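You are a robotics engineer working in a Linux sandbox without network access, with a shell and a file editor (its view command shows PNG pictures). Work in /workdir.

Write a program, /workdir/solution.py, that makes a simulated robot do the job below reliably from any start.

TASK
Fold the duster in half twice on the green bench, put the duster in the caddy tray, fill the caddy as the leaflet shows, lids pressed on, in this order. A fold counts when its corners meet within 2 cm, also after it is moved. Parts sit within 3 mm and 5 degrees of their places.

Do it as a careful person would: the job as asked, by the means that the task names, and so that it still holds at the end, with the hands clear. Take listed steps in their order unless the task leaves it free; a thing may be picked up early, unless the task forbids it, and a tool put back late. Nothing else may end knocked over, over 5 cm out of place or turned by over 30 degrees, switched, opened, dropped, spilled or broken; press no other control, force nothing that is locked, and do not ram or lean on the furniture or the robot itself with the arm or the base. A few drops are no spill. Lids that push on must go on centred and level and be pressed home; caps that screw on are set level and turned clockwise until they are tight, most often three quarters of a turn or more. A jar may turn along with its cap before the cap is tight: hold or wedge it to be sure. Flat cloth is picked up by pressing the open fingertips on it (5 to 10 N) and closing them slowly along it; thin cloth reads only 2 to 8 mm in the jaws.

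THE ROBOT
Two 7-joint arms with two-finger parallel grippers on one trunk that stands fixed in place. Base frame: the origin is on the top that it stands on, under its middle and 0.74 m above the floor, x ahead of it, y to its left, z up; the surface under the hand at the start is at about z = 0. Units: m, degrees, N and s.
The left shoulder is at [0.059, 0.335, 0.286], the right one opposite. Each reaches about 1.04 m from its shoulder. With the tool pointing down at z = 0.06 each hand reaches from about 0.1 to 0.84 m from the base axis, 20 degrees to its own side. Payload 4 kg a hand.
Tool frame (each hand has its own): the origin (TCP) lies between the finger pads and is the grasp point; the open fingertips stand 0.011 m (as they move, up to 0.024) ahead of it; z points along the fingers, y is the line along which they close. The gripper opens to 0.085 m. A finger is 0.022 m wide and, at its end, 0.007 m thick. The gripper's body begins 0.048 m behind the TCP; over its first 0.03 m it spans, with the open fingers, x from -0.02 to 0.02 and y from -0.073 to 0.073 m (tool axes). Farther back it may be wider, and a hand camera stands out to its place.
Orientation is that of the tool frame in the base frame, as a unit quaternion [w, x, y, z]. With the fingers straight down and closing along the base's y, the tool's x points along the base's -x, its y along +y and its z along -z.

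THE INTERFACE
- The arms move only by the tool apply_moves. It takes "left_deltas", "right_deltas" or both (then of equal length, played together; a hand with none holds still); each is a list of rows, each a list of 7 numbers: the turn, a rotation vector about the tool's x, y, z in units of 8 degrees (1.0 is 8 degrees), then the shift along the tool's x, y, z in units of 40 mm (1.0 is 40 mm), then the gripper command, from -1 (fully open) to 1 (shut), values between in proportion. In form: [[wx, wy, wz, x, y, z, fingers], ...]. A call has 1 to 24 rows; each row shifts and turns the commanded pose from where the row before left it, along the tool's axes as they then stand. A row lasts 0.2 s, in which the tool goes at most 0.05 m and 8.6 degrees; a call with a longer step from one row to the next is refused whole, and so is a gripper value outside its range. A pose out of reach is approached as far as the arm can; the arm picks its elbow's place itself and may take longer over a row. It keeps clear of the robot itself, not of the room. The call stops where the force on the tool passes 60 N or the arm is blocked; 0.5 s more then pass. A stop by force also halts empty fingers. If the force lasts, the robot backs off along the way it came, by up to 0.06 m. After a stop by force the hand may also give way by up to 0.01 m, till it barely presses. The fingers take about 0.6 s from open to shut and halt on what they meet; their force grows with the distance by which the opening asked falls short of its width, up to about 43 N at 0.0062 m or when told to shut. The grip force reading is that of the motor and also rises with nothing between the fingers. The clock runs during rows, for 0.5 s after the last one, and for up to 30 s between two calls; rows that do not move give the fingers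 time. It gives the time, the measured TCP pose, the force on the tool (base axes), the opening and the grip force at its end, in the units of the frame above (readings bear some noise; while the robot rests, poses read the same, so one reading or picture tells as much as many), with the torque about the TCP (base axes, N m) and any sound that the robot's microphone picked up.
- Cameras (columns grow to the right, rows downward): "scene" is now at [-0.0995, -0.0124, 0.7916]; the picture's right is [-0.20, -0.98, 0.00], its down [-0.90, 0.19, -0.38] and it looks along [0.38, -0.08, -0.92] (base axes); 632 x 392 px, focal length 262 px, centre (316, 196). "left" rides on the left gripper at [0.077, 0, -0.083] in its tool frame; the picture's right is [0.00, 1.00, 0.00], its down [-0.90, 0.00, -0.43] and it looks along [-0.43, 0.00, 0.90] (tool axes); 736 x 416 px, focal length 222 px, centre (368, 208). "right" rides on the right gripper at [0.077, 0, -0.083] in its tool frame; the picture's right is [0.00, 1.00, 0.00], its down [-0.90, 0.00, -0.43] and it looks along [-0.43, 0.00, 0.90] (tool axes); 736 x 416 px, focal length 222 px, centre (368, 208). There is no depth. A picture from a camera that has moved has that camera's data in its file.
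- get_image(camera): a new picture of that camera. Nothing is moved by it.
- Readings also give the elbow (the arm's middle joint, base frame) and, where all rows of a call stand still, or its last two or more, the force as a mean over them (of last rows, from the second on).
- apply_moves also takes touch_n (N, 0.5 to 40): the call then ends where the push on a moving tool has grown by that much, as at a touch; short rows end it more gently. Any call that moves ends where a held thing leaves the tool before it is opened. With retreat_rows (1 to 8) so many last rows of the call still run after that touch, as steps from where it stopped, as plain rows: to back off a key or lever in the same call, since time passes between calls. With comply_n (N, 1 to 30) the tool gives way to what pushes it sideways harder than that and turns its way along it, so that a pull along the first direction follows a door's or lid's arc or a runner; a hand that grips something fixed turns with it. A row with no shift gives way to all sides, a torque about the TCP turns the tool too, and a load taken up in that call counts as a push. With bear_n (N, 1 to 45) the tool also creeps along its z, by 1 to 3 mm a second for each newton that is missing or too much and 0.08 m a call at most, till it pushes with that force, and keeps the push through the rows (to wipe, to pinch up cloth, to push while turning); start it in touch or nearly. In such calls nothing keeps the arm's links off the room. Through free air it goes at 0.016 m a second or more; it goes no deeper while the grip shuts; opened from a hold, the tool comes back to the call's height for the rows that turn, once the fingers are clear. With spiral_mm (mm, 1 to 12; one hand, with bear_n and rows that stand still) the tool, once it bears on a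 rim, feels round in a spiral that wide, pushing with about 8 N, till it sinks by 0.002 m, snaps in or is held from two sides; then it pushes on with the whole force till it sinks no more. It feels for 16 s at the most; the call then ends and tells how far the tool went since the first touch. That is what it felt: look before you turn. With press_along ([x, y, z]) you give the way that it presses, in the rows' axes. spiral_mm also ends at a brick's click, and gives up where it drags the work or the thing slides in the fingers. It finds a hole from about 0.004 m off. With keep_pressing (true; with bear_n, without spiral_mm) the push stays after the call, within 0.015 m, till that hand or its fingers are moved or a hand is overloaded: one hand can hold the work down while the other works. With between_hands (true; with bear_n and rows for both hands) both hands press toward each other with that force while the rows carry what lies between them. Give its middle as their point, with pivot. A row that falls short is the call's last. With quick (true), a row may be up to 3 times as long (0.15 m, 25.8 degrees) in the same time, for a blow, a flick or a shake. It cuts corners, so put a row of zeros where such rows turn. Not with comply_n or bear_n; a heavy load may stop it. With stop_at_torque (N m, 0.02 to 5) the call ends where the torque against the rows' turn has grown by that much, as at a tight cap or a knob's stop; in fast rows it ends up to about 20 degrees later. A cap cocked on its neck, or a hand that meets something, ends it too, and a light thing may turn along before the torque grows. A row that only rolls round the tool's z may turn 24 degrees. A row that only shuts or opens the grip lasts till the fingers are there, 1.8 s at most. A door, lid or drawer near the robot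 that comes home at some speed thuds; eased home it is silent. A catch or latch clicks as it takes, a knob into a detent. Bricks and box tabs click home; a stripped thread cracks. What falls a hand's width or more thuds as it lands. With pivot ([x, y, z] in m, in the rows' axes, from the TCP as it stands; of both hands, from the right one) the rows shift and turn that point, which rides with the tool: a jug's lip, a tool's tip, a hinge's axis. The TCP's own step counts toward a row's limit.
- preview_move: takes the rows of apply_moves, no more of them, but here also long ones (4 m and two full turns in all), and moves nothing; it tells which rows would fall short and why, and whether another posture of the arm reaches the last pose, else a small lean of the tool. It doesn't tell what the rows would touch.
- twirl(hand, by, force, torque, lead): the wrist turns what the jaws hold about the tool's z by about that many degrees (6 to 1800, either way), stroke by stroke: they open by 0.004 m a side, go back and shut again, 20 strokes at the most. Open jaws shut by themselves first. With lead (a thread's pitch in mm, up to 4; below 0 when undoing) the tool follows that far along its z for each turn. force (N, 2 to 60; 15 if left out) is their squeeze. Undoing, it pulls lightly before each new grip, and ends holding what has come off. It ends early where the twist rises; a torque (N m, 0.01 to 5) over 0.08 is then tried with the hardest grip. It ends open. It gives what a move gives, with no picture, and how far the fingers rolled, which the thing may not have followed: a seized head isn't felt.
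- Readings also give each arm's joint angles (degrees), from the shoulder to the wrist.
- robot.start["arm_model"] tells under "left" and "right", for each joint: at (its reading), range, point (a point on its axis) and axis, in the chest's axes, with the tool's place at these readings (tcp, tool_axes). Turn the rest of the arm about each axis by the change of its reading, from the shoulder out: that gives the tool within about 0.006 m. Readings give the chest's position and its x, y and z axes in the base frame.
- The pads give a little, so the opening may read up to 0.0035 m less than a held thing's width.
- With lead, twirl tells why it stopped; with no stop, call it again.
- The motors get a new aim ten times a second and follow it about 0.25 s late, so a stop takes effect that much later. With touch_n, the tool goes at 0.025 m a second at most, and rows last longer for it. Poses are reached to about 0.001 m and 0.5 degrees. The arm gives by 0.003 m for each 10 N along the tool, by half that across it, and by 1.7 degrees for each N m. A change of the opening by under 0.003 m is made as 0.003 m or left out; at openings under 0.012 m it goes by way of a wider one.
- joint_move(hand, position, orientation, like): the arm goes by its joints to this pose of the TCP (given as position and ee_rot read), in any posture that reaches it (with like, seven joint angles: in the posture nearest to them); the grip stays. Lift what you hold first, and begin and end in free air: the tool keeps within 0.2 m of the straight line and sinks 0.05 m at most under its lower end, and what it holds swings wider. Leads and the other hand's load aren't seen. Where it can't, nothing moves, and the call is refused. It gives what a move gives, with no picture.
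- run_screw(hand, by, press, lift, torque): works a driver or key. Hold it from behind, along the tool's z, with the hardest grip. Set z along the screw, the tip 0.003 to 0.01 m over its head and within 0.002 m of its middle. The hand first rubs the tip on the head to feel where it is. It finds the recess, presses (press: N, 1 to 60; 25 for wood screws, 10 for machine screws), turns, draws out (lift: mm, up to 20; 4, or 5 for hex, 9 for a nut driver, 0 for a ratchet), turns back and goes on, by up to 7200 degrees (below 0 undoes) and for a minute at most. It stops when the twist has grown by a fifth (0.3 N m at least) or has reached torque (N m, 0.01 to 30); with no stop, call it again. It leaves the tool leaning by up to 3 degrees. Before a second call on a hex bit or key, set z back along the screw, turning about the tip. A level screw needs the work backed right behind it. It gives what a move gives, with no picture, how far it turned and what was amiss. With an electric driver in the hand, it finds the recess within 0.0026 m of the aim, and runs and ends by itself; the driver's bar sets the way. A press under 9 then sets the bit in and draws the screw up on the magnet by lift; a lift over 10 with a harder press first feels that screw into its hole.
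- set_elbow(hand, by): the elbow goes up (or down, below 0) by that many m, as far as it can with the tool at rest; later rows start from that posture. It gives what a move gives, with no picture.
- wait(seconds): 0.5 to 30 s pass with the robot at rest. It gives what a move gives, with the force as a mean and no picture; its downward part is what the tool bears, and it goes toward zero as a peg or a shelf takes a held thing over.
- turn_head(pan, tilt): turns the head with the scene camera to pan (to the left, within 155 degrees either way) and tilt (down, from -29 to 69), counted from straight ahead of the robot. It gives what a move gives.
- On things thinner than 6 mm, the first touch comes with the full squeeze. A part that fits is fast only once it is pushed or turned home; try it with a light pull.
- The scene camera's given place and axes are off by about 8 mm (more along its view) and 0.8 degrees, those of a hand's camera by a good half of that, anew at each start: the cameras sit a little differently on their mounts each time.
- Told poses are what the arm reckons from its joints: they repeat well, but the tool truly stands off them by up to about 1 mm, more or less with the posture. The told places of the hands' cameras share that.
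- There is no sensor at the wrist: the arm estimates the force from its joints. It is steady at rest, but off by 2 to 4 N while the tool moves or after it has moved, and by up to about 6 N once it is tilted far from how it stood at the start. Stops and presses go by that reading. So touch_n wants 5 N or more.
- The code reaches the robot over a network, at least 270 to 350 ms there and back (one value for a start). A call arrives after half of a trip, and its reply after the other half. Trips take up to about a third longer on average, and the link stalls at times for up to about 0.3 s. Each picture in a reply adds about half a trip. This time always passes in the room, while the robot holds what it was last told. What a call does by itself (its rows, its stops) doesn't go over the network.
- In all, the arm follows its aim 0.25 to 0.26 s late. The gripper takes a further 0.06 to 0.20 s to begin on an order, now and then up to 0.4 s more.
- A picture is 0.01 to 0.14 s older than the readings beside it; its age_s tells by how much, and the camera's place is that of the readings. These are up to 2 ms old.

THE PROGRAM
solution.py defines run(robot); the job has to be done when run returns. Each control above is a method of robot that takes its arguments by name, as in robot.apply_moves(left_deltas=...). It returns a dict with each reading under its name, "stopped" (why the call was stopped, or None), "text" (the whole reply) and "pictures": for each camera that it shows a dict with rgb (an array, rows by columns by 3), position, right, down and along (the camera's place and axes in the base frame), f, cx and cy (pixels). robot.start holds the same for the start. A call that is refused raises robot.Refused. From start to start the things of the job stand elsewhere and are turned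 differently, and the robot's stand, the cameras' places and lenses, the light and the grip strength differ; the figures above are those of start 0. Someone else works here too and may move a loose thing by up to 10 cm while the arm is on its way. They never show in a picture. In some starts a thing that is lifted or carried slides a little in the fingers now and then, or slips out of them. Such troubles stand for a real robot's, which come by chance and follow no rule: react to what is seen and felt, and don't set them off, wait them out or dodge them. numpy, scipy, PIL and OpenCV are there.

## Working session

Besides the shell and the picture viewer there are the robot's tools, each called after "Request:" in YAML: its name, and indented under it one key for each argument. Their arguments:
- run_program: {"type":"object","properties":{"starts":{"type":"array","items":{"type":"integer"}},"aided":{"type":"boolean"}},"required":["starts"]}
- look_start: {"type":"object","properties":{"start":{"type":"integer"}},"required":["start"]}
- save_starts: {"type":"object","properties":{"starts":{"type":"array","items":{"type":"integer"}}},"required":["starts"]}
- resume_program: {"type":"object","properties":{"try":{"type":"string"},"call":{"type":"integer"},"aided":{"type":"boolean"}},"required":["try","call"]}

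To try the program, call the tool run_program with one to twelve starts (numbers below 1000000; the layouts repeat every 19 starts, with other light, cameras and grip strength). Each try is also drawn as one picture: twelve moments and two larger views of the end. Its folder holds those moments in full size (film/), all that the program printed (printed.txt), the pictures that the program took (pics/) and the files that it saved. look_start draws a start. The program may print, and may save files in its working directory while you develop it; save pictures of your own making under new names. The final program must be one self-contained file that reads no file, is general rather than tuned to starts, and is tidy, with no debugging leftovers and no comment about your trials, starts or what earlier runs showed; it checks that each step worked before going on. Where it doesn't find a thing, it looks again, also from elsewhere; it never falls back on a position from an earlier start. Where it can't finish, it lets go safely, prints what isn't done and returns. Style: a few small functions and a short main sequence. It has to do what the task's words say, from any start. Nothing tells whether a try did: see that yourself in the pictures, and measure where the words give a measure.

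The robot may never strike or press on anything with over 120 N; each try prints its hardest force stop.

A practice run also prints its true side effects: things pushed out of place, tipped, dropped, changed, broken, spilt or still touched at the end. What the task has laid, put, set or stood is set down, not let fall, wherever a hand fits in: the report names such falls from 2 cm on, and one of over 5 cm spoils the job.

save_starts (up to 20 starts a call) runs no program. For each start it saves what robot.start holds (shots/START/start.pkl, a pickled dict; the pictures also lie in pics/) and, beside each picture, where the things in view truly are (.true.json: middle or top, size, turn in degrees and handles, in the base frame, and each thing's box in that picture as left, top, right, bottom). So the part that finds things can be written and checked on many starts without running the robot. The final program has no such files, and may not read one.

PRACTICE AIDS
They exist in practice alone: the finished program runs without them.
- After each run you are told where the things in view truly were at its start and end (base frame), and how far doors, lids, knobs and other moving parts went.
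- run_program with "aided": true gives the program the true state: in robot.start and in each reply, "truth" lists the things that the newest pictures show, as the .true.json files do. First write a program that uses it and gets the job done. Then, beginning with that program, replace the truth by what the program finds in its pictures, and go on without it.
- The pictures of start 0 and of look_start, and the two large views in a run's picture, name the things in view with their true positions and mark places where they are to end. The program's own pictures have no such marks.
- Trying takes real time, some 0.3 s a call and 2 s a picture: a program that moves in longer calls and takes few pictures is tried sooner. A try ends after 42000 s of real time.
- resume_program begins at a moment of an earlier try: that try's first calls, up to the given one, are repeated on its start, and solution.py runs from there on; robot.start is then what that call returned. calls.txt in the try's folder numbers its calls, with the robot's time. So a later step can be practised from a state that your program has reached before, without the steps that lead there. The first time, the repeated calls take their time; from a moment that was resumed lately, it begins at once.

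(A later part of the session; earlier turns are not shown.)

```bash
cd /workdir; for s in 0 1 5 9 2 3; do echo == $s; cut -c8-220 runs/012_start$s/log.txt | tail -n +4 | sed 's/np.float64//g' | grep -v "^ pinched call [0-9]* t\|^ over"; done
```

```text
== 0
 pulled call 13 t 37.2 duster [[0.385, 0.23, 0.001], [0.335, 0.414, 0.001], [0.548, 0.357, 0.001], [0.623, 0.242, 0.001]] 0.59 0.048
 pinched call 18 [('left', 0.0029, 5), ('right', 0.0016, 5)]
 hang call 23 t 66.1 duster [[0.592, 0.536, 0.082], [0.607, 0.525, 0.313], [0.554, 0.529, 0.057], [0.607, 0.424, 0.02]] 0.15 0.328
 laid call 26 t 73.4 duster [[0.518, 0.513, 0.001], [0.323, 0.499, 0.009], [0.511, 0.563, 0.001], [0.555, 0.405, 0.009]] 0.48 0.055
 flat call 33 t 87.8 duster [[0.518, 0.513, 0.001], [0.31, 0.502, 0.001], [0.511, 0.563, 0.001], [0.555, 0.405, 0.009]] 0.49 0.054
 TROUBLE not flat
== 1
 pulled call 13 t 35.1 duster [[0.389, 0.215, 0.001], [0.384, 0.388, 0.001], [0.602, 0.238, 0.001], [0.642, 0.195, 0.001]] 0.47 0.05
 pinched call 18 [('left', 0.0023, 5), ('right', 0.0017, 5)]
 hang call 23 t 61.8 duster [[0.631, 0.205, 0.313], [0.609, 0.469, 0.312], [0.582, 0.482, 0.046], [0.637, 0.21, 0.045]] 0.06 0.332
 laid call 25 t 68.0 duster [[0.342, 0.178, 0.009], [0.318, 0.446, 0.007], [0.587, 0.484, 0.001], [0.603, 0.198, 0.011]] 0.96 0.022
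 flat call 32 t 83.4 duster [[0.319, 0.172, 0.001], [0.3, 0.454, 0.001], [0.587, 0.484, 0.001], [0.603, 0.198, 0.011]] 0.99 0.011
 pinched call 38 [('left', 0.0064, 5), ('right', 0.0023, 5)]
   REL pinched [3.0, 1.0, 13.0] [-15.0, -0.0, 0.0]
 raised call 42 t 111.3 duster [[0.318, 0.173, 0.146], [0.312, 0.357, 0.001], [0.597, 0.384, 0.001], [0.593, 0.197, 0.159]] 0.67 0.161
   REL raised [3.0, -0.0, 13.0] [-14.0, 0.0, 0.0]
   REL over [2.0, 0.0, 13.0] [-15.0, -0.0, 1.0]
 fold1 call 53 t 138.4 duster [[0.309, 0.358, 0.018], [0.306, 0.35, 0.001], [0.598, 0.39, 0.001], [0.592, 0.39, 0.002]] 0.5 0.018
   REL released [8.0, 29.0, 2.0] [-15.0, 23.0, 18.0] GAPS [-6.0, 1.0, 1.0] [4.0, 8.0, 17.0]
 pinched call 58 [('left', 0.0032, 24), ('right', 0.0023, 16)]
 pinched2 call 59 t 158.0 duster [[0.31, 0.365, 0.001], [0.316, 0.347, 0.0], [0.576, 0.403, 0.001], [0.57, 0.403, 0.002]] 0.48 0.019
 tips [0.5768, 0.3764, 0.0155] [0.5905, 0.2539, 0.0084]
 fold2 call 70 t 188.5 duster [[0.609, 0.407, 0.01], [0.595, 0.38, 0.02], [0.581, 0.403, 0.001], [0.578, 0.405, 0.001]] 0.28 0.022
 GAP 0.0357
== 5
 pulled call 14 t 43.7 duster [[0.416, 0.117, 0.001], [0.384, 0.317, 0.001], [0.544, 0.193, 0.001], [0.641, 0.13, 0.001]] 0.51 0.053
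 pinched call 19 [('left', 0.002, 5), ('right', 0.0015, 5)]
 hang call 24 t 83.1 duster [[0.63, 0.155, 0.313], [0.606, 0.42, 0.315], [0.576, 0.429, 0.054], [0.635, 0.15, 0.048]] 0.1 0.333
 laid call 27 t 90.2 duster [[0.345, 0.128, 0.009], [0.322, 0.399, 0.008], [0.585, 0.435, 0.001], [0.612, 0.148, 0.014]] 0.96 0.021
 flat call 34 t 105.3 duster [[0.328, 0.118, 0.001], [0.301, 0.404, 0.001], [0.585, 0.435, 0.001], [0.612, 0.148, 0.014]] 0.99 0.014
 pinched call 39 [('left', 0.0032, 5), ('right', 0.002, 5)]
   REL pinched [0.0, 0.0, 13.0] [-0.0, 1.0, -0.0]
 raised call 43 t 137.5 duster [[0.341, 0.118, 0.144], [0.31, 0.29, 0.001], [0.593, 0.325, 0.001], [0.602, 0.144, 0.157]] 0.65 0.157
   REL raised [1.0, -0.0, 13.0] [1.0, -0.0, -1.0]
   REL over [1.0, -1.0, 13.0] [0.0, -0.0, -1.0]
 fold1 call 53 t 159.4 duster [[0.3, 0.312, 0.019], [0.293, 0.308, 0.001], [0.582, 0.319, 0.001], [0.566, 0.321, 0.013]] 0.5 0.019
   REL released [-14.0, 22.0, 13.0] [-19.0, 43.0, 19.0] GAPS [-16.0, 4.0, 12.0] [7.0, 3.0, 18.0]
 pinched call 58 [('left', 0.002, 15), ('right', 0.0028, 15)]
 pinched2 call 59 t 177.8 duster [[0.308, 0.304, 0.017], [0.289, 0.309, 0.001], [0.574, 0.313, 0.001], [0.558, 0.316, 0.013]] 0.5 0.017
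 tips [0.5512, 0.3085, 0.0109] [0.5551, 0.182, 0.0055]
 fold2 call 70 t 201.8 duster [[0.574, 0.333, 0.007], [0.432, 0.206, 0.011], [0.571, 0.317, 0.001], [0.561, 0.329, 0.001]] 0.27 0.029
 GAP 0.1905
== 9
 pulled call 13 t 36.0 duster [[0.384, 0.213, 0.001], [0.362, 0.382, 0.001], [0.563, 0.286, 0.001], [0.634, 0.195, 0.001]] 0.49 0.052
 pinched call 18 [('left', 0.0024, 4), ('right', 0.0019, 5)]
   call 21 stopped in row 22 (right hand): the held thing left the tool; the commanded pose is now the measured one
 TROUBLE stopped in row 22 (right hand): the held thing left the tool; the commanded pose is now the measured one
== 2
 pulled call 13 t 38.0 duster [[0.39, 0.137, 0.001], [0.338, 0.313, 0.001], [0.581, 0.25, 0.001], [0.624, 0.13, 0.001]] 0.56 0.053
 pinched call 18 [('left', 0.0019, 5), ('right', 0.0, 5)]
 hang call 23 t 62.7 duster [[0.612, 0.445, 0.085], [0.608, 0.424, 0.313], [0.544, 0.454, 0.058], [0.601, 0.309, 0.001]] 0.14 0.33
 laid call 26 t 70.0 duster [[0.524, 0.431, 0.001], [0.323, 0.402, 0.008], [0.556, 0.471, 0.001], [0.595, 0.302, 0.001]] 0.43 0.064
 flat call 33 t 83.9 duster [[0.524, 0.431, 0.001], [0.305, 0.407, 0.001], [0.556, 0.471, 0.001], [0.595, 0.301, 0.001]] 0.44 0.064
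 TROUBLE not flat
== 3
 pulled call 13 t 37.1 duster [[0.265, 0.293, 0.001], [0.25, 0.381, 0.011], [0.421, 0.365, 0.001], [0.422, 0.278, 0.001]] 0.25 0.057
 pinched call 18 [('left', 0.0021, 29), ('right', 0.0021, 30)]
 hang call 23 t 63.2 duster [[0.585, 0.211, 0.315], [0.611, 0.451, 0.332], [0.592, 0.439, 0.068], [0.625, 0.163, 0.104]] 0.14 0.332
 laid call 26 t 70.4 duster [[0.309, 0.163, 0.001], [0.308, 0.434, 0.025], [0.565, 0.445, 0.008], [0.556, 0.15, 0.001]] 0.83 0.027
 flat call 33 t 85.6 duster [[0.295, 0.166, 0.001], [0.295, 0.44, 0.022], [0.575, 0.445, 0.008], [0.552, 0.151, 0.001]] 0.89 0.024
   stance short 0.0112 {'left': [0.541, 0.162, 0.003], 'right': [0.308, 0.175, 0.003]}
    left dies at row 2 of 15 [0.5349, 0.162, 0.0379] alive 44 reached True clear -0.0025 room -0.0025 30 slack 34.284 jump 0.031 [2.0, 45.0, -29.0, 108.0, -124.0, -30.0, 112.0]
    right ok 29
 TROUBLE the arms cannot work together there
```

```bash
cd /workdir; python3 - <<'EOF'
import glob,cv2,sys; sys.path.insert(0,'dev'); from mont import mont
ims=[]
for s in (1,5):
    F=sorted(glob.glob(f'runs/012_start{s}/pics/*.png'))[4:]; print([f.split('/')[-1] for f in F])
    ims+=[F[i] for i in (0,6,7,8,11,12,13,14,15,16,17,18) if i<len(F)]
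def crop(f):
    im=cv2.imread(f)[20:340,168:568].copy(); cv2.putText(im,f.split('/')[-1][:-4],(5,18),0,.55,(0,0,255),2); return im
mont([crop(f) for f in ims],'v/a.png',6,0.62)
EOF
```

```text
['017_left.png', '025_left.png', '027_right.png', '031_scene.png', '034_left.png', '035_right.png', '043_left.png', '054_left.png', '055_right.png', '057_left.png', '058_right.png', '062_left.png', '063_right.png', '071_left.png', '079_left.png', '080_right.png', '084_left.png', '085_right.png', '093_left.png']
['019_left.png', '028_left.png', '029_right.png', '033_scene.png', '037_left.png', '038_right.png', '046_left.png', '055_left.png', '056_right.png', '058_left.png', '059_right.png', '062_left.png', '063_right.png', '070_left.png', '078_left.png', '079_right.png', '082_left.png', '083_right.png', '091_left.png']
```

View /workdir/v/a.png

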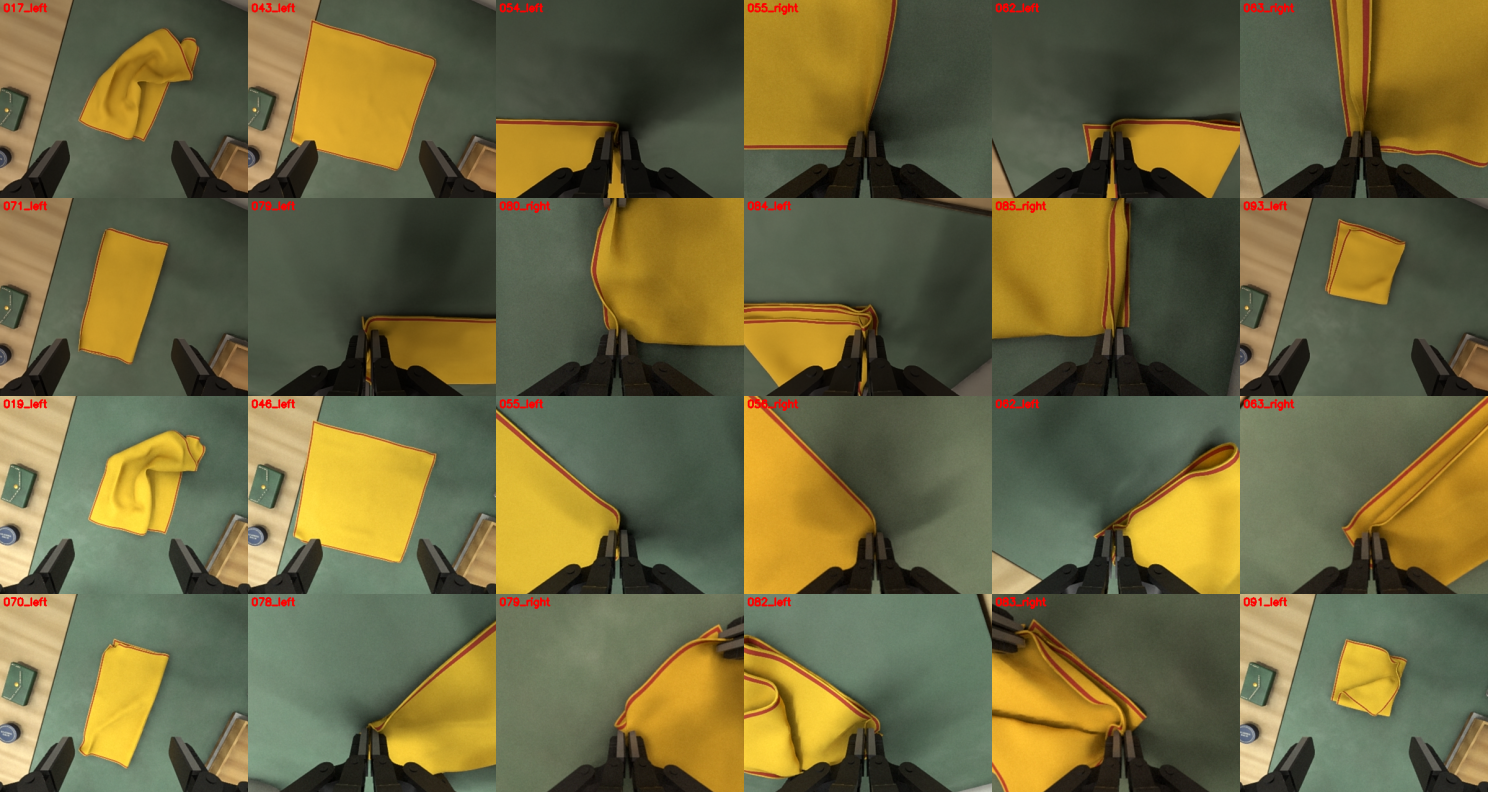

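```bash
cd /workdir; ls; wc -l src/*.py dev/*.py; cat src/10_geom.py src/20_arm.py
```

```text
__pycache__
dev
pics
runs
shots
solution.py
src
start0
v
   90 src/10_geom.py
  111 src/20_arm.py
  227 src/30_rig.py
   58 src/40_see.py
   99 dev/base0.py
   31 dev/devlib.py
   78 dev/exp1.py
   89 dev/exp2.py
   91 dev/exp3.py
   29 dev/exp4.py
   63 dev/exp5.py
   40 dev/exp_base.py
   14 dev/g.py
   35 dev/kin0.py
   15 dev/mont.py
   42 dev/off.py
   14 dev/t_exp2.py
   15 dev/t_exp3.py
   15 dev/t_exp5.py
   33 dev/t_layout.py
   19 dev/truth_tab.py
   37 dev/why.py
 1245 total
import itertools
from dataclasses import dataclass, field, replace

import cv2
import numpy as np
from scipy import ndimage, optimize
from scipy.spatial.transform import Rotation, Slerp

X, Y, Z = np.eye(3)
HANDS = ("left", "right")


class Trouble(Exception):
    """A step did not work out."""


# ---------------------------------------------------------------- geometry

def norm(v):
    return np.linalg.norm(v, axis=-1)


def unit(v):
    v = np.asarray(v, float)
    return v / np.maximum(norm(v), 1e-12)[..., None]


def turn(axis, degrees):
    return Rotation.from_rotvec(unit(axis) * np.radians(degrees)).as_matrix()


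def pose(position, rotation=np.eye(3)):
    frame = np.eye(4)
    frame[:3, :3], frame[:3, 3] = rotation, position
    return frame


def shifted(frame, by):
    return pose(frame[:3, 3] + by, frame[:3, :3])


def apply(frame, points):
    return np.asarray(points) @ np.swapaxes(frame[..., :3, :3], -1, -2) + (
        frame[..., None, :3, 3] if frame.ndim > 2 else frame[:3, 3])


def angle_between(a, b):
    return np.degrees(np.arccos(np.clip(np.sum(unit(a) * unit(b), -1), -1, 1)))


def heading(degrees):
    return turn(Z, degrees) @ X


def bearing(v):
    return np.degrees(np.arctan2(v[1], v[0]))


def level(point, height=0.0):
    return np.array([point[0], point[1], height])


def downward(yaw=0.0, lean=0.0, roll=0.0):
    """Tool axes with the fingers down. The camera looks towards `yaw`; `lean` tips the fingers that way too."""
    return Rotation.from_euler("ZXY", [yaw, roll, -lean], degrees=True).as_matrix() * [-1, 1, -1]


def spaced(frames, speed, spin, ease=True):
    """Cut a path of poses per hand into rows of 0.2 s that all hands play together."""
    legs = [np.maximum(norm(np.diff(f[:, :3, 3], axis=0)) / speed, np.degrees(Rotation.from_matrix(
        np.swapaxes(f[:-1, :3, :3], 1, 2) @ f[1:, :3, :3]).magnitude()) / spin) for f in frames]
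    times = np.r_[0, np.cumsum(np.max(legs, axis=0) + 1e-5)]
    count = int(np.ceil(times[-1] / 0.2 * (4 / 3 if ease else 1)))
    middle = np.arange(count) + 0.5
    pace = np.minimum(1, np.minimum(middle, count - middle) * 4 / count) if ease else np.ones(count)
    when = np.minimum(np.r_[0, np.cumsum(pace)] / pace.sum() * times[-1], times[-1])
    paths = []
    for f in frames:
        path = np.tile(np.eye(4), (count + 1, 1, 1))
        path[:, :3, :3] = Slerp(times, Rotation.from_matrix(f[:, :3, :3]))(when).as_matrix()
        path[:, :3, 3] = np.transpose([np.interp(when, times, f[:, k, 3]) for k in range(3)])
        paths.append(path)
    return paths


def rough_rows(*paths):
    """Paths cut finely enough to plan with."""
    return spaced([np.array([p[0], *p]) for p in paths], 0.15, 50, ease=False)


# ---------------------------------------------------------------- the arms and the room

FULL_OPEN = 0.085


def fingertip(opening):
    """How far the fingertips stand ahead of the TCP."""
    return float(np.interp(opening, [0, 0.02, 0.04, 0.06, 0.075, 0.085], [0.0245, 0.0242, 0.0227, 0.0195, 0.0153, 0.011]))


def hand_balls(opening):
    """The gripper and its camera as balls (x, y, z, radius) in the tool frame."""
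    half, tip = opening / 2, fingertip(opening)
    finger = [(x, half + 0.004 + 0.12 * back, tip - 0.004 - back, 0.004 + 0.12 * back)
              for back in (0, 0.008, 0.017, 0.027) for x in (-0.007 + 0.12 * back, 0.007 - 0.12 * back)]
    finger += [(0, half + 0.014, tip - 0.045, 0.015), (0, 0.034 + half / 2, tip - 0.07, 0.017),
               (0, 0.05, -0.078, 0.02), (0.05, 0.028, -0.16, 0.032), (0.085, 0.01, -0.09, 0.027)]
    finger = np.array(finger)
    return np.vstack([finger, finger * [1, -1, 1, 1], [(0, 0, -0.085, 0.039), (0, 0, -0.125, 0.042)]])


class Arm:
    """Kinematics of one arm; every method takes whole batches of joint angles."""

    def __init__(self, model, chest):
        self.zero = np.radians(model["at"])
        self.low, self.high = np.radians(model["range"]).T
        self.points, self.axes = np.add(model["point"], chest), unit(model["axis"])
        self.tool = pose(np.add(model["tcp"], chest), Rotation.from_matrix(np.transpose(model["tool_axes"])).as_matrix())
        self.twists = np.zeros((7, 4, 4))
        self.twists[:, :3, :3] = np.cross(np.eye(3), self.axes[:, None])
        self.twists[:, :3, 3] = np.cross(self.points, self.axes)

    def forward(self, q):
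        angle = (q - self.zero)[..., None, None]
        links = np.eye(4) + np.sin(angle) * self.twists + (1 - np.cos(angle)) * (self.twists @ self.twists)
        for i in range(1, 7):
            links[:, i] = links[:, i - 1] @ links[:, i]
        points = (links[..., :3, :3] @ self.points[..., None])[..., 0] + links[..., :3, 3]
        return links[:, 6] @ self.tool, points, (links[..., :3, :3] @ self.axes[..., None])[..., 0]

    def solve(self, goal, q, rounds):
        """Move the joints as little as possible towards the goal, as the arm itself does."""
        for _ in range(rounds):
            tool, points, axes = self.forward(q)
            twist = Rotation.from_matrix(goal[:3, :3] @ np.swapaxes(tool[:, :3, :3], 1, 2)).as_rotvec()
            error = np.c_[goal[:3, 3] - tool[:, :3, 3], 0.3 * twist]
            if norm(error).max() < 3e-4:
                break
            effect = np.concatenate([np.cross(axes, tool[:, None, :3, 3] - points), 0.3 * axes], axis=2)
            step = (effect @ np.linalg.solve(np.swapaxes(effect, 1, 2) @ effect + 1e-4 * np.eye(6), error[..., None]))[..., 0]
            q = np.clip(q + step / np.maximum(1, np.abs(step).max(1, keepdims=True) / 0.4), self.low, self.high)
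        return q, norm(error) < 1e-3

    def postures(self, goal):
        """A spread of elbow-up postures that reach the goal."""
        seeds = np.random.default_rng(0).uniform([-90, 10, -60, 60, -120, -20, -170], [90, 60, 60, 120, 120, 90, 170], (60, 7))
        q, reached = self.solve(goal, np.radians(seeds), 30)
        return q[reached & (self.forward(q)[1][:, 3, 2] > 0.33)]

    def slack(self, q):
        """Degrees left to the nearest joint stop or to the stretched elbow."""
        left = np.degrees(np.minimum(q - self.low, self.high - q))
        return (left - [8, 5, 8, 3, 8, 5, 8]).min(axis=-1).clip(max=np.degrees(q[..., 3]) - 18)

    def elbow_up(self, tool):
        """Shoulder, elbow and wrist for a tool pose, with the elbow as high as it goes."""
        shoulder, wrist = self.points[1], apply(tool, (0, 0, -0.31))
        upper, fore = norm(self.points[[3, 5]] - self.points[[1, 3]])
        span, along = norm(wrist - shoulder), unit(wrist - shoulder)
        ahead = (upper ** 2 - fore ** 2 + span ** 2) / (2 * span)
        aside = unit(Z - along[2] * along) * np.sqrt(max(upper ** 2 - ahead ** 2, 0))
        return np.array([shoulder, shoulder + ahead * along + aside, wrist])


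def arm_balls(joints, tool, hand):
    """The links from shoulder over elbow to wrist, and the hand, as balls: centres per posture, and radii."""
    ends = np.concatenate([joints, apply(tool, [(0, 0, -0.142)])], axis=1)
    share = np.linspace(0, 1, 7)[:, None]
    links = [ends[:, k, None] * (1 - share) + ends[:, k + 1, None] * share for k in range(3)]
    radii = np.r_[np.full(7, 0.06), np.linspace(0.06, 0.046, 7), np.linspace(0.05, 0.045, 7), hand[:, 3]]
    return np.concatenate(links + [apply(tool, hand[:, :3])], axis=1), radii


def box_distance(points, low, high):
    outside = np.maximum(np.subtract(low, points), points - np.asarray(high))
    return norm(np.maximum(outside, 0)) + np.minimum(outside.max(axis=-1), 0)


def room_distance(points, caddy):
    """Distance from the furniture, which stands in a fixed way round the caddy."""
    p = points - [*caddy[:2], 0]
    boxes = [((0.028, -0.6, 0.66), (0.4, 0.49, 2)),                # wall shelves
             ((0.12, 0.42, 0.60), (0.4, 0.47, 2)), ((0.12, -0.44, 0.60), (0.4, -0.39, 2)),    # their brackets
             ((-0.21, -0.283, -1), (0.11, 0.187, 0.012)),           # board
             ((-0.098, -0.18, -1), (0.098, 0.0, 0.028)),            # caddy deck
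             ((-0.098, -0.022, -1), (0.098, -0.016, 0.04)), ((-0.098, 0.174, -1), (0.098, 0.18, 0.04)),    # tray walls
             ((-0.098, -0.022, -1), (-0.092, 0.18, 0.04)), ((0.092, -0.022, -1), (0.098, 0.18, 0.04)),
             ((0.14, 0.77, -1), (0.4, 1.3, 0.27)), ((-0.2, 0.66, -1), (0.07, 0.75, 0.02))]    # the next table's things
    leaflet = np.maximum(box_distance(p, (0.127, -0.32, -1), (0.4, 0.263, 0.27)), (p - [0.127, 0, 0]) @ unit([-0.265, 0, 0.145]))
    walls = np.minimum(np.minimum(0.37 - p[..., 0], p[..., 1] + 0.578), p[..., 2])
    post = box_distance(points, (-0.2, -0.045, -1), (0.05, 0.045, 1))
    return np.min([box_distance(p, *box) for box in boxes] + [leaflet, walls, post], axis=0)


def ball_gap(centres, radii, others, other_radii):
    """Smallest gap between two sets of balls, per posture."""
    square = (centres ** 2).sum(-1)[..., None] + (others ** 2).sum(-1)[..., None, :] - 2 * centres @ np.swapaxes(others, -1, -2)
    return (np.sqrt(np.maximum(square, 0)) - radii[:, None] - other_radii).min(axis=(-1, -2))
```

```bash
cd /workdir; cat src/30_rig.py src/40_see.py
```

```text
class Rig:
    """The robot with what it knows of its surroundings: it plans, moves and looks."""

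    def __init__(self, robot):
        self.robot, self.state = robot, robot.start
        self.arms = {h: Arm(robot.start["arm_model"][h], robot.start["chest position"]) for h in HANDS}
        self.opening = dict.fromkeys(HANDS, FULL_OPEN)      # the opening last asked for
        self.load = dict.fromkeys(HANDS, np.zeros((0, 4)))  # balls round what each hand carries
        self.mount = dict.fromkeys(HANDS, np.eye(4))        # correction of each hand camera's told place
        self.caddy = np.eye(4)
        self.clutter = np.zeros((0, 4))                     # balls round the loose things

    def tool(self, hand):
        w, x, y, z = self.state[hand + "_ee_rot"]
        return pose(self.state[hand + "_position"], Rotation.from_quat([x, y, z, w]).as_matrix())

    def joints(self, hand):
        return np.radians(self.state[hand + "_joint angles"])

    def width(self, hand):
        return self.state[hand + "_grip_width"]

    def force(self, hand):
        return np.array(self.state[hand + "_wrist_force"])

    # planning

    def body(self, hand, q):
        tool, points, _ = self.arms[hand].forward(q)
        grip = hand_balls(max(self.opening[hand], self.width(hand)))
        return arm_balls(points[:, [1, 3, 5]], tool, np.vstack([grip, self.load[hand]]))

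    def clearance(self, hand, q, alone=False):
        """Smallest gap to the room, the loose things and the robot itself, per posture."""
        centres, radii = self.body(hand, q)
        columns = np.array([self.arms[h].points[1] - Z * z for h in HANDS for z in np.arange(0, 0.29, 0.04)])
        gaps = [(room_distance(centres, self.caddy[:3, 3]) - radii).min(axis=1),
                ball_gap(centres[:, 11:], radii[11:], columns, np.full(len(columns), 0.056)),
                ball_gap(centres[:, 21:], radii[21:], centres[:, :7], radii[:7] - 0.005)]
        if not alone:
            other = HANDS[hand == "left"]
            gaps.append(ball_gap(centres, radii + 0.01, *self.body(other, self.joints(other)[None])))
        if len(self.clutter):
            gaps.append(ball_gap(centres, radii, self.clutter[:, :3], self.clutter[:, 3]))
        return np.min(gaps, axis=0)

    def stance(self, tips, yaws, leans, square=False):
        """Poses that put shut fingertips on given points, leaning as little off the wish as reach and room allow.

        Square hands keep both fingertips level. Also gives the worst shortfall, in metres."""
        hands, shut = list(tips), hand_balls(0.02)[hand_balls(0.02)[:, 2] < -0.015]
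        wish = np.array([(leans[h], 0.0) for h in hands])

        def poses(tilts):
            axes = [downward(yaws[h], *tilt) for h, tilt in zip(hands, tilts.reshape(-1, 2) * [1, not square])]
            return [pose(tips[h] - r[:, 2] * fingertip(0), r) for h, r in zip(hands, axes)]

        def shortfalls(tilts):
            bodies, short = [], []
            for hand, tool in zip(hands, poses(tilts)):
                joints = self.arms[hand].elbow_up(tool)
                centres, radii = arm_balls(joints[None], tool[None], shut)
                span = norm(joints[2] - joints[0])
                room = (room_distance(centres[0], self.caddy[:3, 3]) - radii).min()
                short += [span - 0.68, 0.28 - span, 0.012 - room]
                bodies += [centres, radii]
            return np.maximum(short + ([0.03 - ball_gap(*bodies)[0]] if len(hands) > 1 else []), 0)

        tilts = optimize.least_squares(lambda t: np.r_[t - wish.ravel(), 5000 * shortfalls(t)], wish.ravel(), max_nfev=40).x
        return dict(zip(hands, poses(tilts))), shortfalls(tilts).max()

    def follow(self, hand, q, rows, gap, alone=False):
        """Trace rows from each posture; gives the postures on the way and the joint slack (below 0: no good)."""
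        arm, trace = self.arms[hand], [q]
        first, slack = self.clearance(hand, q, alone), np.full(len(q), 90.0)
        for row, frame in enumerate(rows[1:]):
            q, live = q.copy(), slack >= 0
            if live.any():
                moved, reached = arm.solve(frame, q[live], 6)
                clear = self.clearance(hand, moved, alone) > np.minimum(gap, first[live] + 0.003 * (row - 1))
                fine = reached & clear & (np.abs(moved - q[live]).max(axis=1) < 0.45)
                slack[live] = np.where(fine, np.minimum(slack[live], arm.slack(moved)), -1)
                q[live] = moved
            trace.append(q)
        return np.stack(trace, axis=1), slack

    def traces(self, hand, rows, alone=False):
        """The ways in which the arm can play these rows, best first, and their merits."""
        arm, q = self.arms[hand], self.arms[hand].postures(rows[0])
        q = q[(arm.slack(q) > 0) & (self.clearance(hand, q, alone) > 0.002)] if len(q) else q
        if len(q) == 0:
            return q, []
        trace, slack = self.follow(hand, q, rows, -0.002, alone)
        merit = np.minimum(slack, 20) + 40 * arm.forward(q)[1][:, 3, 2] - 3 * np.abs(q - self.joints(hand)).max(axis=1)
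        order = [i for i in np.argsort(-merit) if slack[i] > 0]
        return trace[order], merit[order]

    def straight_route(self, hand, frames):
        """Straight moves that bring the hand to the first pose in a posture fit for the others, if there are any."""
        here, q = self.tool(hand), self.joints(hand)[None]
        top = max(here[2, 3], frames[0][2, 3], 0.17)
        raised = [shifted(f, Z * (top - f[2, 3])) for f in (here, frames[0])]
        for route in ([frames[0]], [*raised, frames[0]]):
            trace, slack = self.follow(hand, q, rough_rows([here, *route])[0], 0.012)
            if slack[0] > 0 and self.follow(hand, trace[:, -1], rough_rows(frames)[0], -0.002)[1][0] > 2:
                return route
        return None

    def paired_postures(self, paths):
        """Postures from which both arms can play their paths together without meeting."""
        options = [self.traces(h, rows, alone=True) for h, rows in zip(HANDS, rough_rows(*(paths[h] for h in HANDS)))]
        bodies = [[self.body(h, trace[::2]) for trace in traces[:20]] for h, (traces, _) in zip(HANDS, options)]
        best, chosen = -np.inf, None
        for (i, left), (j, right) in itertools.product(*map(enumerate, bodies)):
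            merit = options[0][1][i] + options[1][1][j]
            if merit + 30 > best and (gap := ball_gap(*left, *right).min()) > 0.012 and merit + min(500 * gap, 30) > best:
                best, chosen = merit + min(500 * gap, 30), {"left": options[0][0][i, 0], "right": options[1][0][j, 0]}
        return chosen

    def swing_route(self, hand, goals):
        """Postures, joined by clear joint moves, that end in one of the goal postures."""
        arm, q, rng = self.arms[hand], self.joints(hand), np.random.default_rng(1)
        gaps = [self.clearance(hand, p[None])[0] for p in (q, goals[0])]

        def clear(a, b):
            path = np.linspace(a, b, 3 + int(np.abs(b - a).max() / 0.06))
            away = np.minimum(np.abs(path - q).max(axis=1), np.abs(path[:, None] - np.array(goals)).max(axis=2).min(axis=1))
            return (self.clearance(hand, path) > np.minimum(0.025, min(gaps) - 0.004 + 0.1 * away)).all()

        for goal in goals[:8]:
            if clear(q, goal):
                return [goal]
        for attempt in range(400):
            goal = goals[attempt % min(4, len(goals))]
            raised = (q + goal) / 2 + np.radians([0, -15, 0, -10, 0, 0, 0])
            vias = [np.clip(raised + side * (goal - q) + rng.normal(0, 0.15 + attempt / 500, 7), arm.low + 0.2, arm.high - 0.2)
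                    for side in ([0] if attempt < 100 else [-0.4, 0.4])]
            if all(clear(a, b) for a, b in zip([q, *vias], [*vias, goal])):
                return [*vias, goal]
        return None

    # moving

    def command(self, hand):
        return 1 - 2 * self.opening[hand] / FULL_OPEN

    def play(self, rows, **options):
        """Run rows, and make sure that nothing but a touch that was asked for cut them short."""
        for first in range(0, len(next(iter(rows.values()))), 24):
            self.state = self.robot.apply_moves(
                **{h + "_deltas": np.asarray(r, float)[first:first + 24].tolist() for h, r in rows.items()}, **options)
            stop = self.state["stopped"] or next((f"{k}: {v}" for k, v in self.state.items() if "out of reach" in k), None)
            if stop and "touch_n" in options and "as much as was asked" in stop:
                return True
            if stop:
                raise Trouble(stop)
        return False

    def glide(self, paths, speed=0.15, spin=30, **options):
        """Move hands together along straight legs, starting and ending gently. Tells whether a touch ended it."""
        frames = spaced([np.array([self.tool(h), *p]) for h, p in paths.items()], speed, spin, ease="touch_n" not in options)
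        rows = {}
        for hand, path in zip(paths, frames):
            steps = np.linalg.inv(path[:-1]) @ path[1:]
            rows[hand] = np.c_[Rotation.from_matrix(steps[:, :3, :3]).as_rotvec(degrees=True) / 8, steps[:, :3, 3] / 0.04,
                               np.full(len(steps), self.command(hand))]
        return self.play(rows, **options)

    def jaws(self, openings, rows=1, **options):
        """Bring the fingers to these openings, spread over so many rows."""
        moves = {}
        for hand, opening in openings.items():
            before = 1 - 2 * min(self.width(hand), FULL_OPEN) / FULL_OPEN
            self.opening[hand] = opening
            moves[hand] = np.c_[np.zeros((rows, 6)), np.linspace(before, self.command(hand), rows + 1)[1:].clip(-1, 1)]
        self.play(moves, **options)

    def swing(self, hand, goal):
        """Go to a posture by the joints, in pieces short enough to stay near the straight line."""
        q = self.joints(hand)
        tools = self.arms[hand].forward(np.linspace(q, goal, 15))[0]
        line = np.linspace(tools[0, :3, 3], tools[-1, :3, 3], 15)
        if norm(tools[:, :3, 3] - line).max() > 0.14 or tools[:, 2, 3].min() < line[:, 2].min() - 0.035:
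            self.swing(hand, (q + goal) / 2)
            return self.swing(hand, goal)
        x, y, z, w = Rotation.from_matrix(tools[-1, :3, :3]).as_quat().tolist()
        try:
            self.state = self.robot.joint_move(hand=hand, position=tools[-1, :3, 3].tolist(), orientation=[w, x, y, z],
                                               like=np.degrees(goal).tolist())
        except self.robot.Refused as refusal:
            raise Trouble(f"joint move refused: {refusal}") from None
        if self.state["stopped"]:
            raise Trouble(self.state["stopped"])

    def assume(self, hand, goals, frame):
        """Go by the joints to one of these postures for a pose. Tells whether there was a clear way."""
        route = self.swing_route(hand, goals) if len(goals) else None
        for q in route or []:
            self.swing(hand, q)
        if route:
            self.settle(hand, frame, 0.002)
        return bool(route)

    def travel(self, hand, *frames, speed=0.2):
        """Go through free air to the first pose, in a posture from which straight moves lead through the others."""
        if route := self.straight_route(hand, frames):
            self.glide({hand: route}, speed, 40)
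        elif not self.assume(hand, [t[0] for t in self.traces(hand, rough_rows(frames)[0])[0]], frames[0]):
            raise Trouble(f"the {hand} arm has no clear way to {frames[0][:3, 3].round(2)}")

    def line_up(self, paths):
        """Bring one hand or both to the start of their paths."""
        if len(paths) == 1:
            return self.travel(*paths, *next(iter(paths.values())))
        goals = self.paired_postures(paths)
        if not goals or not all(self.assume(h, [goals[h]], paths[h][0]) for h in HANDS):
            raise Trouble("the arms cannot work together there")

    def settle(self, hand, frame, within=0.0005):
        """Take out what is left of the error after a move."""
        for _ in range(3):
            error = np.linalg.inv(self.tool(hand)) @ frame
            if norm(error[:3, 3]) < within and Rotation.from_matrix(error[:3, :3]).magnitude() < 12 * within:
                return
            self.glide({hand: [frame]}, 0.05, 15)


# ---------------------------------------------------------------- pictures

@dataclass
class Picture:
    """One camera picture with the camera's place."""
    rgb: np.ndarray
    camera: np.ndarray
    focal: float
    centre: np.ndarray
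    free: np.ndarray    # pixels that the robot's own hand does not cover

    def project(self, points):
        local = (np.asarray(points) - self.camera[:3, 3]) @ self.camera[:3, :3]
        return local[..., :2] / np.maximum(local[..., 2:], 1e-3) * self.focal + self.centre

    def rays(self, pixels):
        flat = (np.asarray(pixels) - self.centre) / self.focal
        return unit(np.concatenate([flat, np.ones_like(flat[..., :1])], axis=-1) @ self.camera[:3, :3].T)

    def on_level(self, pixels, height):
        rays = self.rays(pixels)
        return self.camera[:3, 3] + rays * (height - self.camera[2, 3]) / np.minimum(rays[..., 2:], -1e-3)


def sample(image, pixels):
    """Image values at pixel places of any shape; 0 outside the image."""
    pixels = np.asarray(pixels, np.float32)
    flat = pixels.reshape(-1, 2)
    padded = np.r_[flat, np.zeros((-len(flat) % 512, 2), np.float32)].reshape(-1, 512, 2)
    values = cv2.remap(image.astype(np.float32, copy=False), padded, None, cv2.INTER_LINEAR)
    return values.reshape(-1, *image.shape[2:])[:len(flat)].reshape(*pixels.shape[:-1], *image.shape[2:])


def look(rig, camera):
    shot = rig.robot.get_image(camera=camera)["pictures"][camera]
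    axes = Rotation.from_matrix(np.transpose([shot["right"], shot["down"], shot["along"]])).as_matrix()
    frame = pose(shot["position"], axes) @ rig.mount.get(camera, np.eye(4))
    free = np.ones(shot["rgb"].shape[:2], np.uint8)
    if camera in HANDS:
        finger = np.array([(400, 372), (70, 350), (66, 330), (100, 300), (66, 270), (66, 228), (115, 228), (150, 275),
                           (215, 312), (270, 325), (368, 395), (368, 416), (0, 416), (0, 350)])[1:]
        for side in (1, -1):
            cv2.fillPoly(free, [np.int32(finger * [side, 1] + [shot["cx"], 0])], 0)
    return Picture(shot["rgb"].astype(np.float32), frame, shot["f"], np.array([shot["cx"], shot["cy"]]) - 0.5, free)


def blobs(mask, smallest=1):
    """Connected parts of a mask, largest first."""
    count, labels, stats, _ = cv2.connectedComponentsWithStats(mask.astype(np.uint8))
    areas = stats[:, cv2.CC_STAT_AREA]
    return [labels == i for i in sorted(range(1, count), key=lambda i: -areas[i]) if areas[i] >= smallest]


def grown(mask, by):
    disc = cv2.getStructuringElement(cv2.MORPH_ELLIPSE, (2 * abs(by) + 1,) * 2)
    return (cv2.dilate if by > 0 else cv2.erode)(mask.astype(np.uint8), disc) > 0
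```

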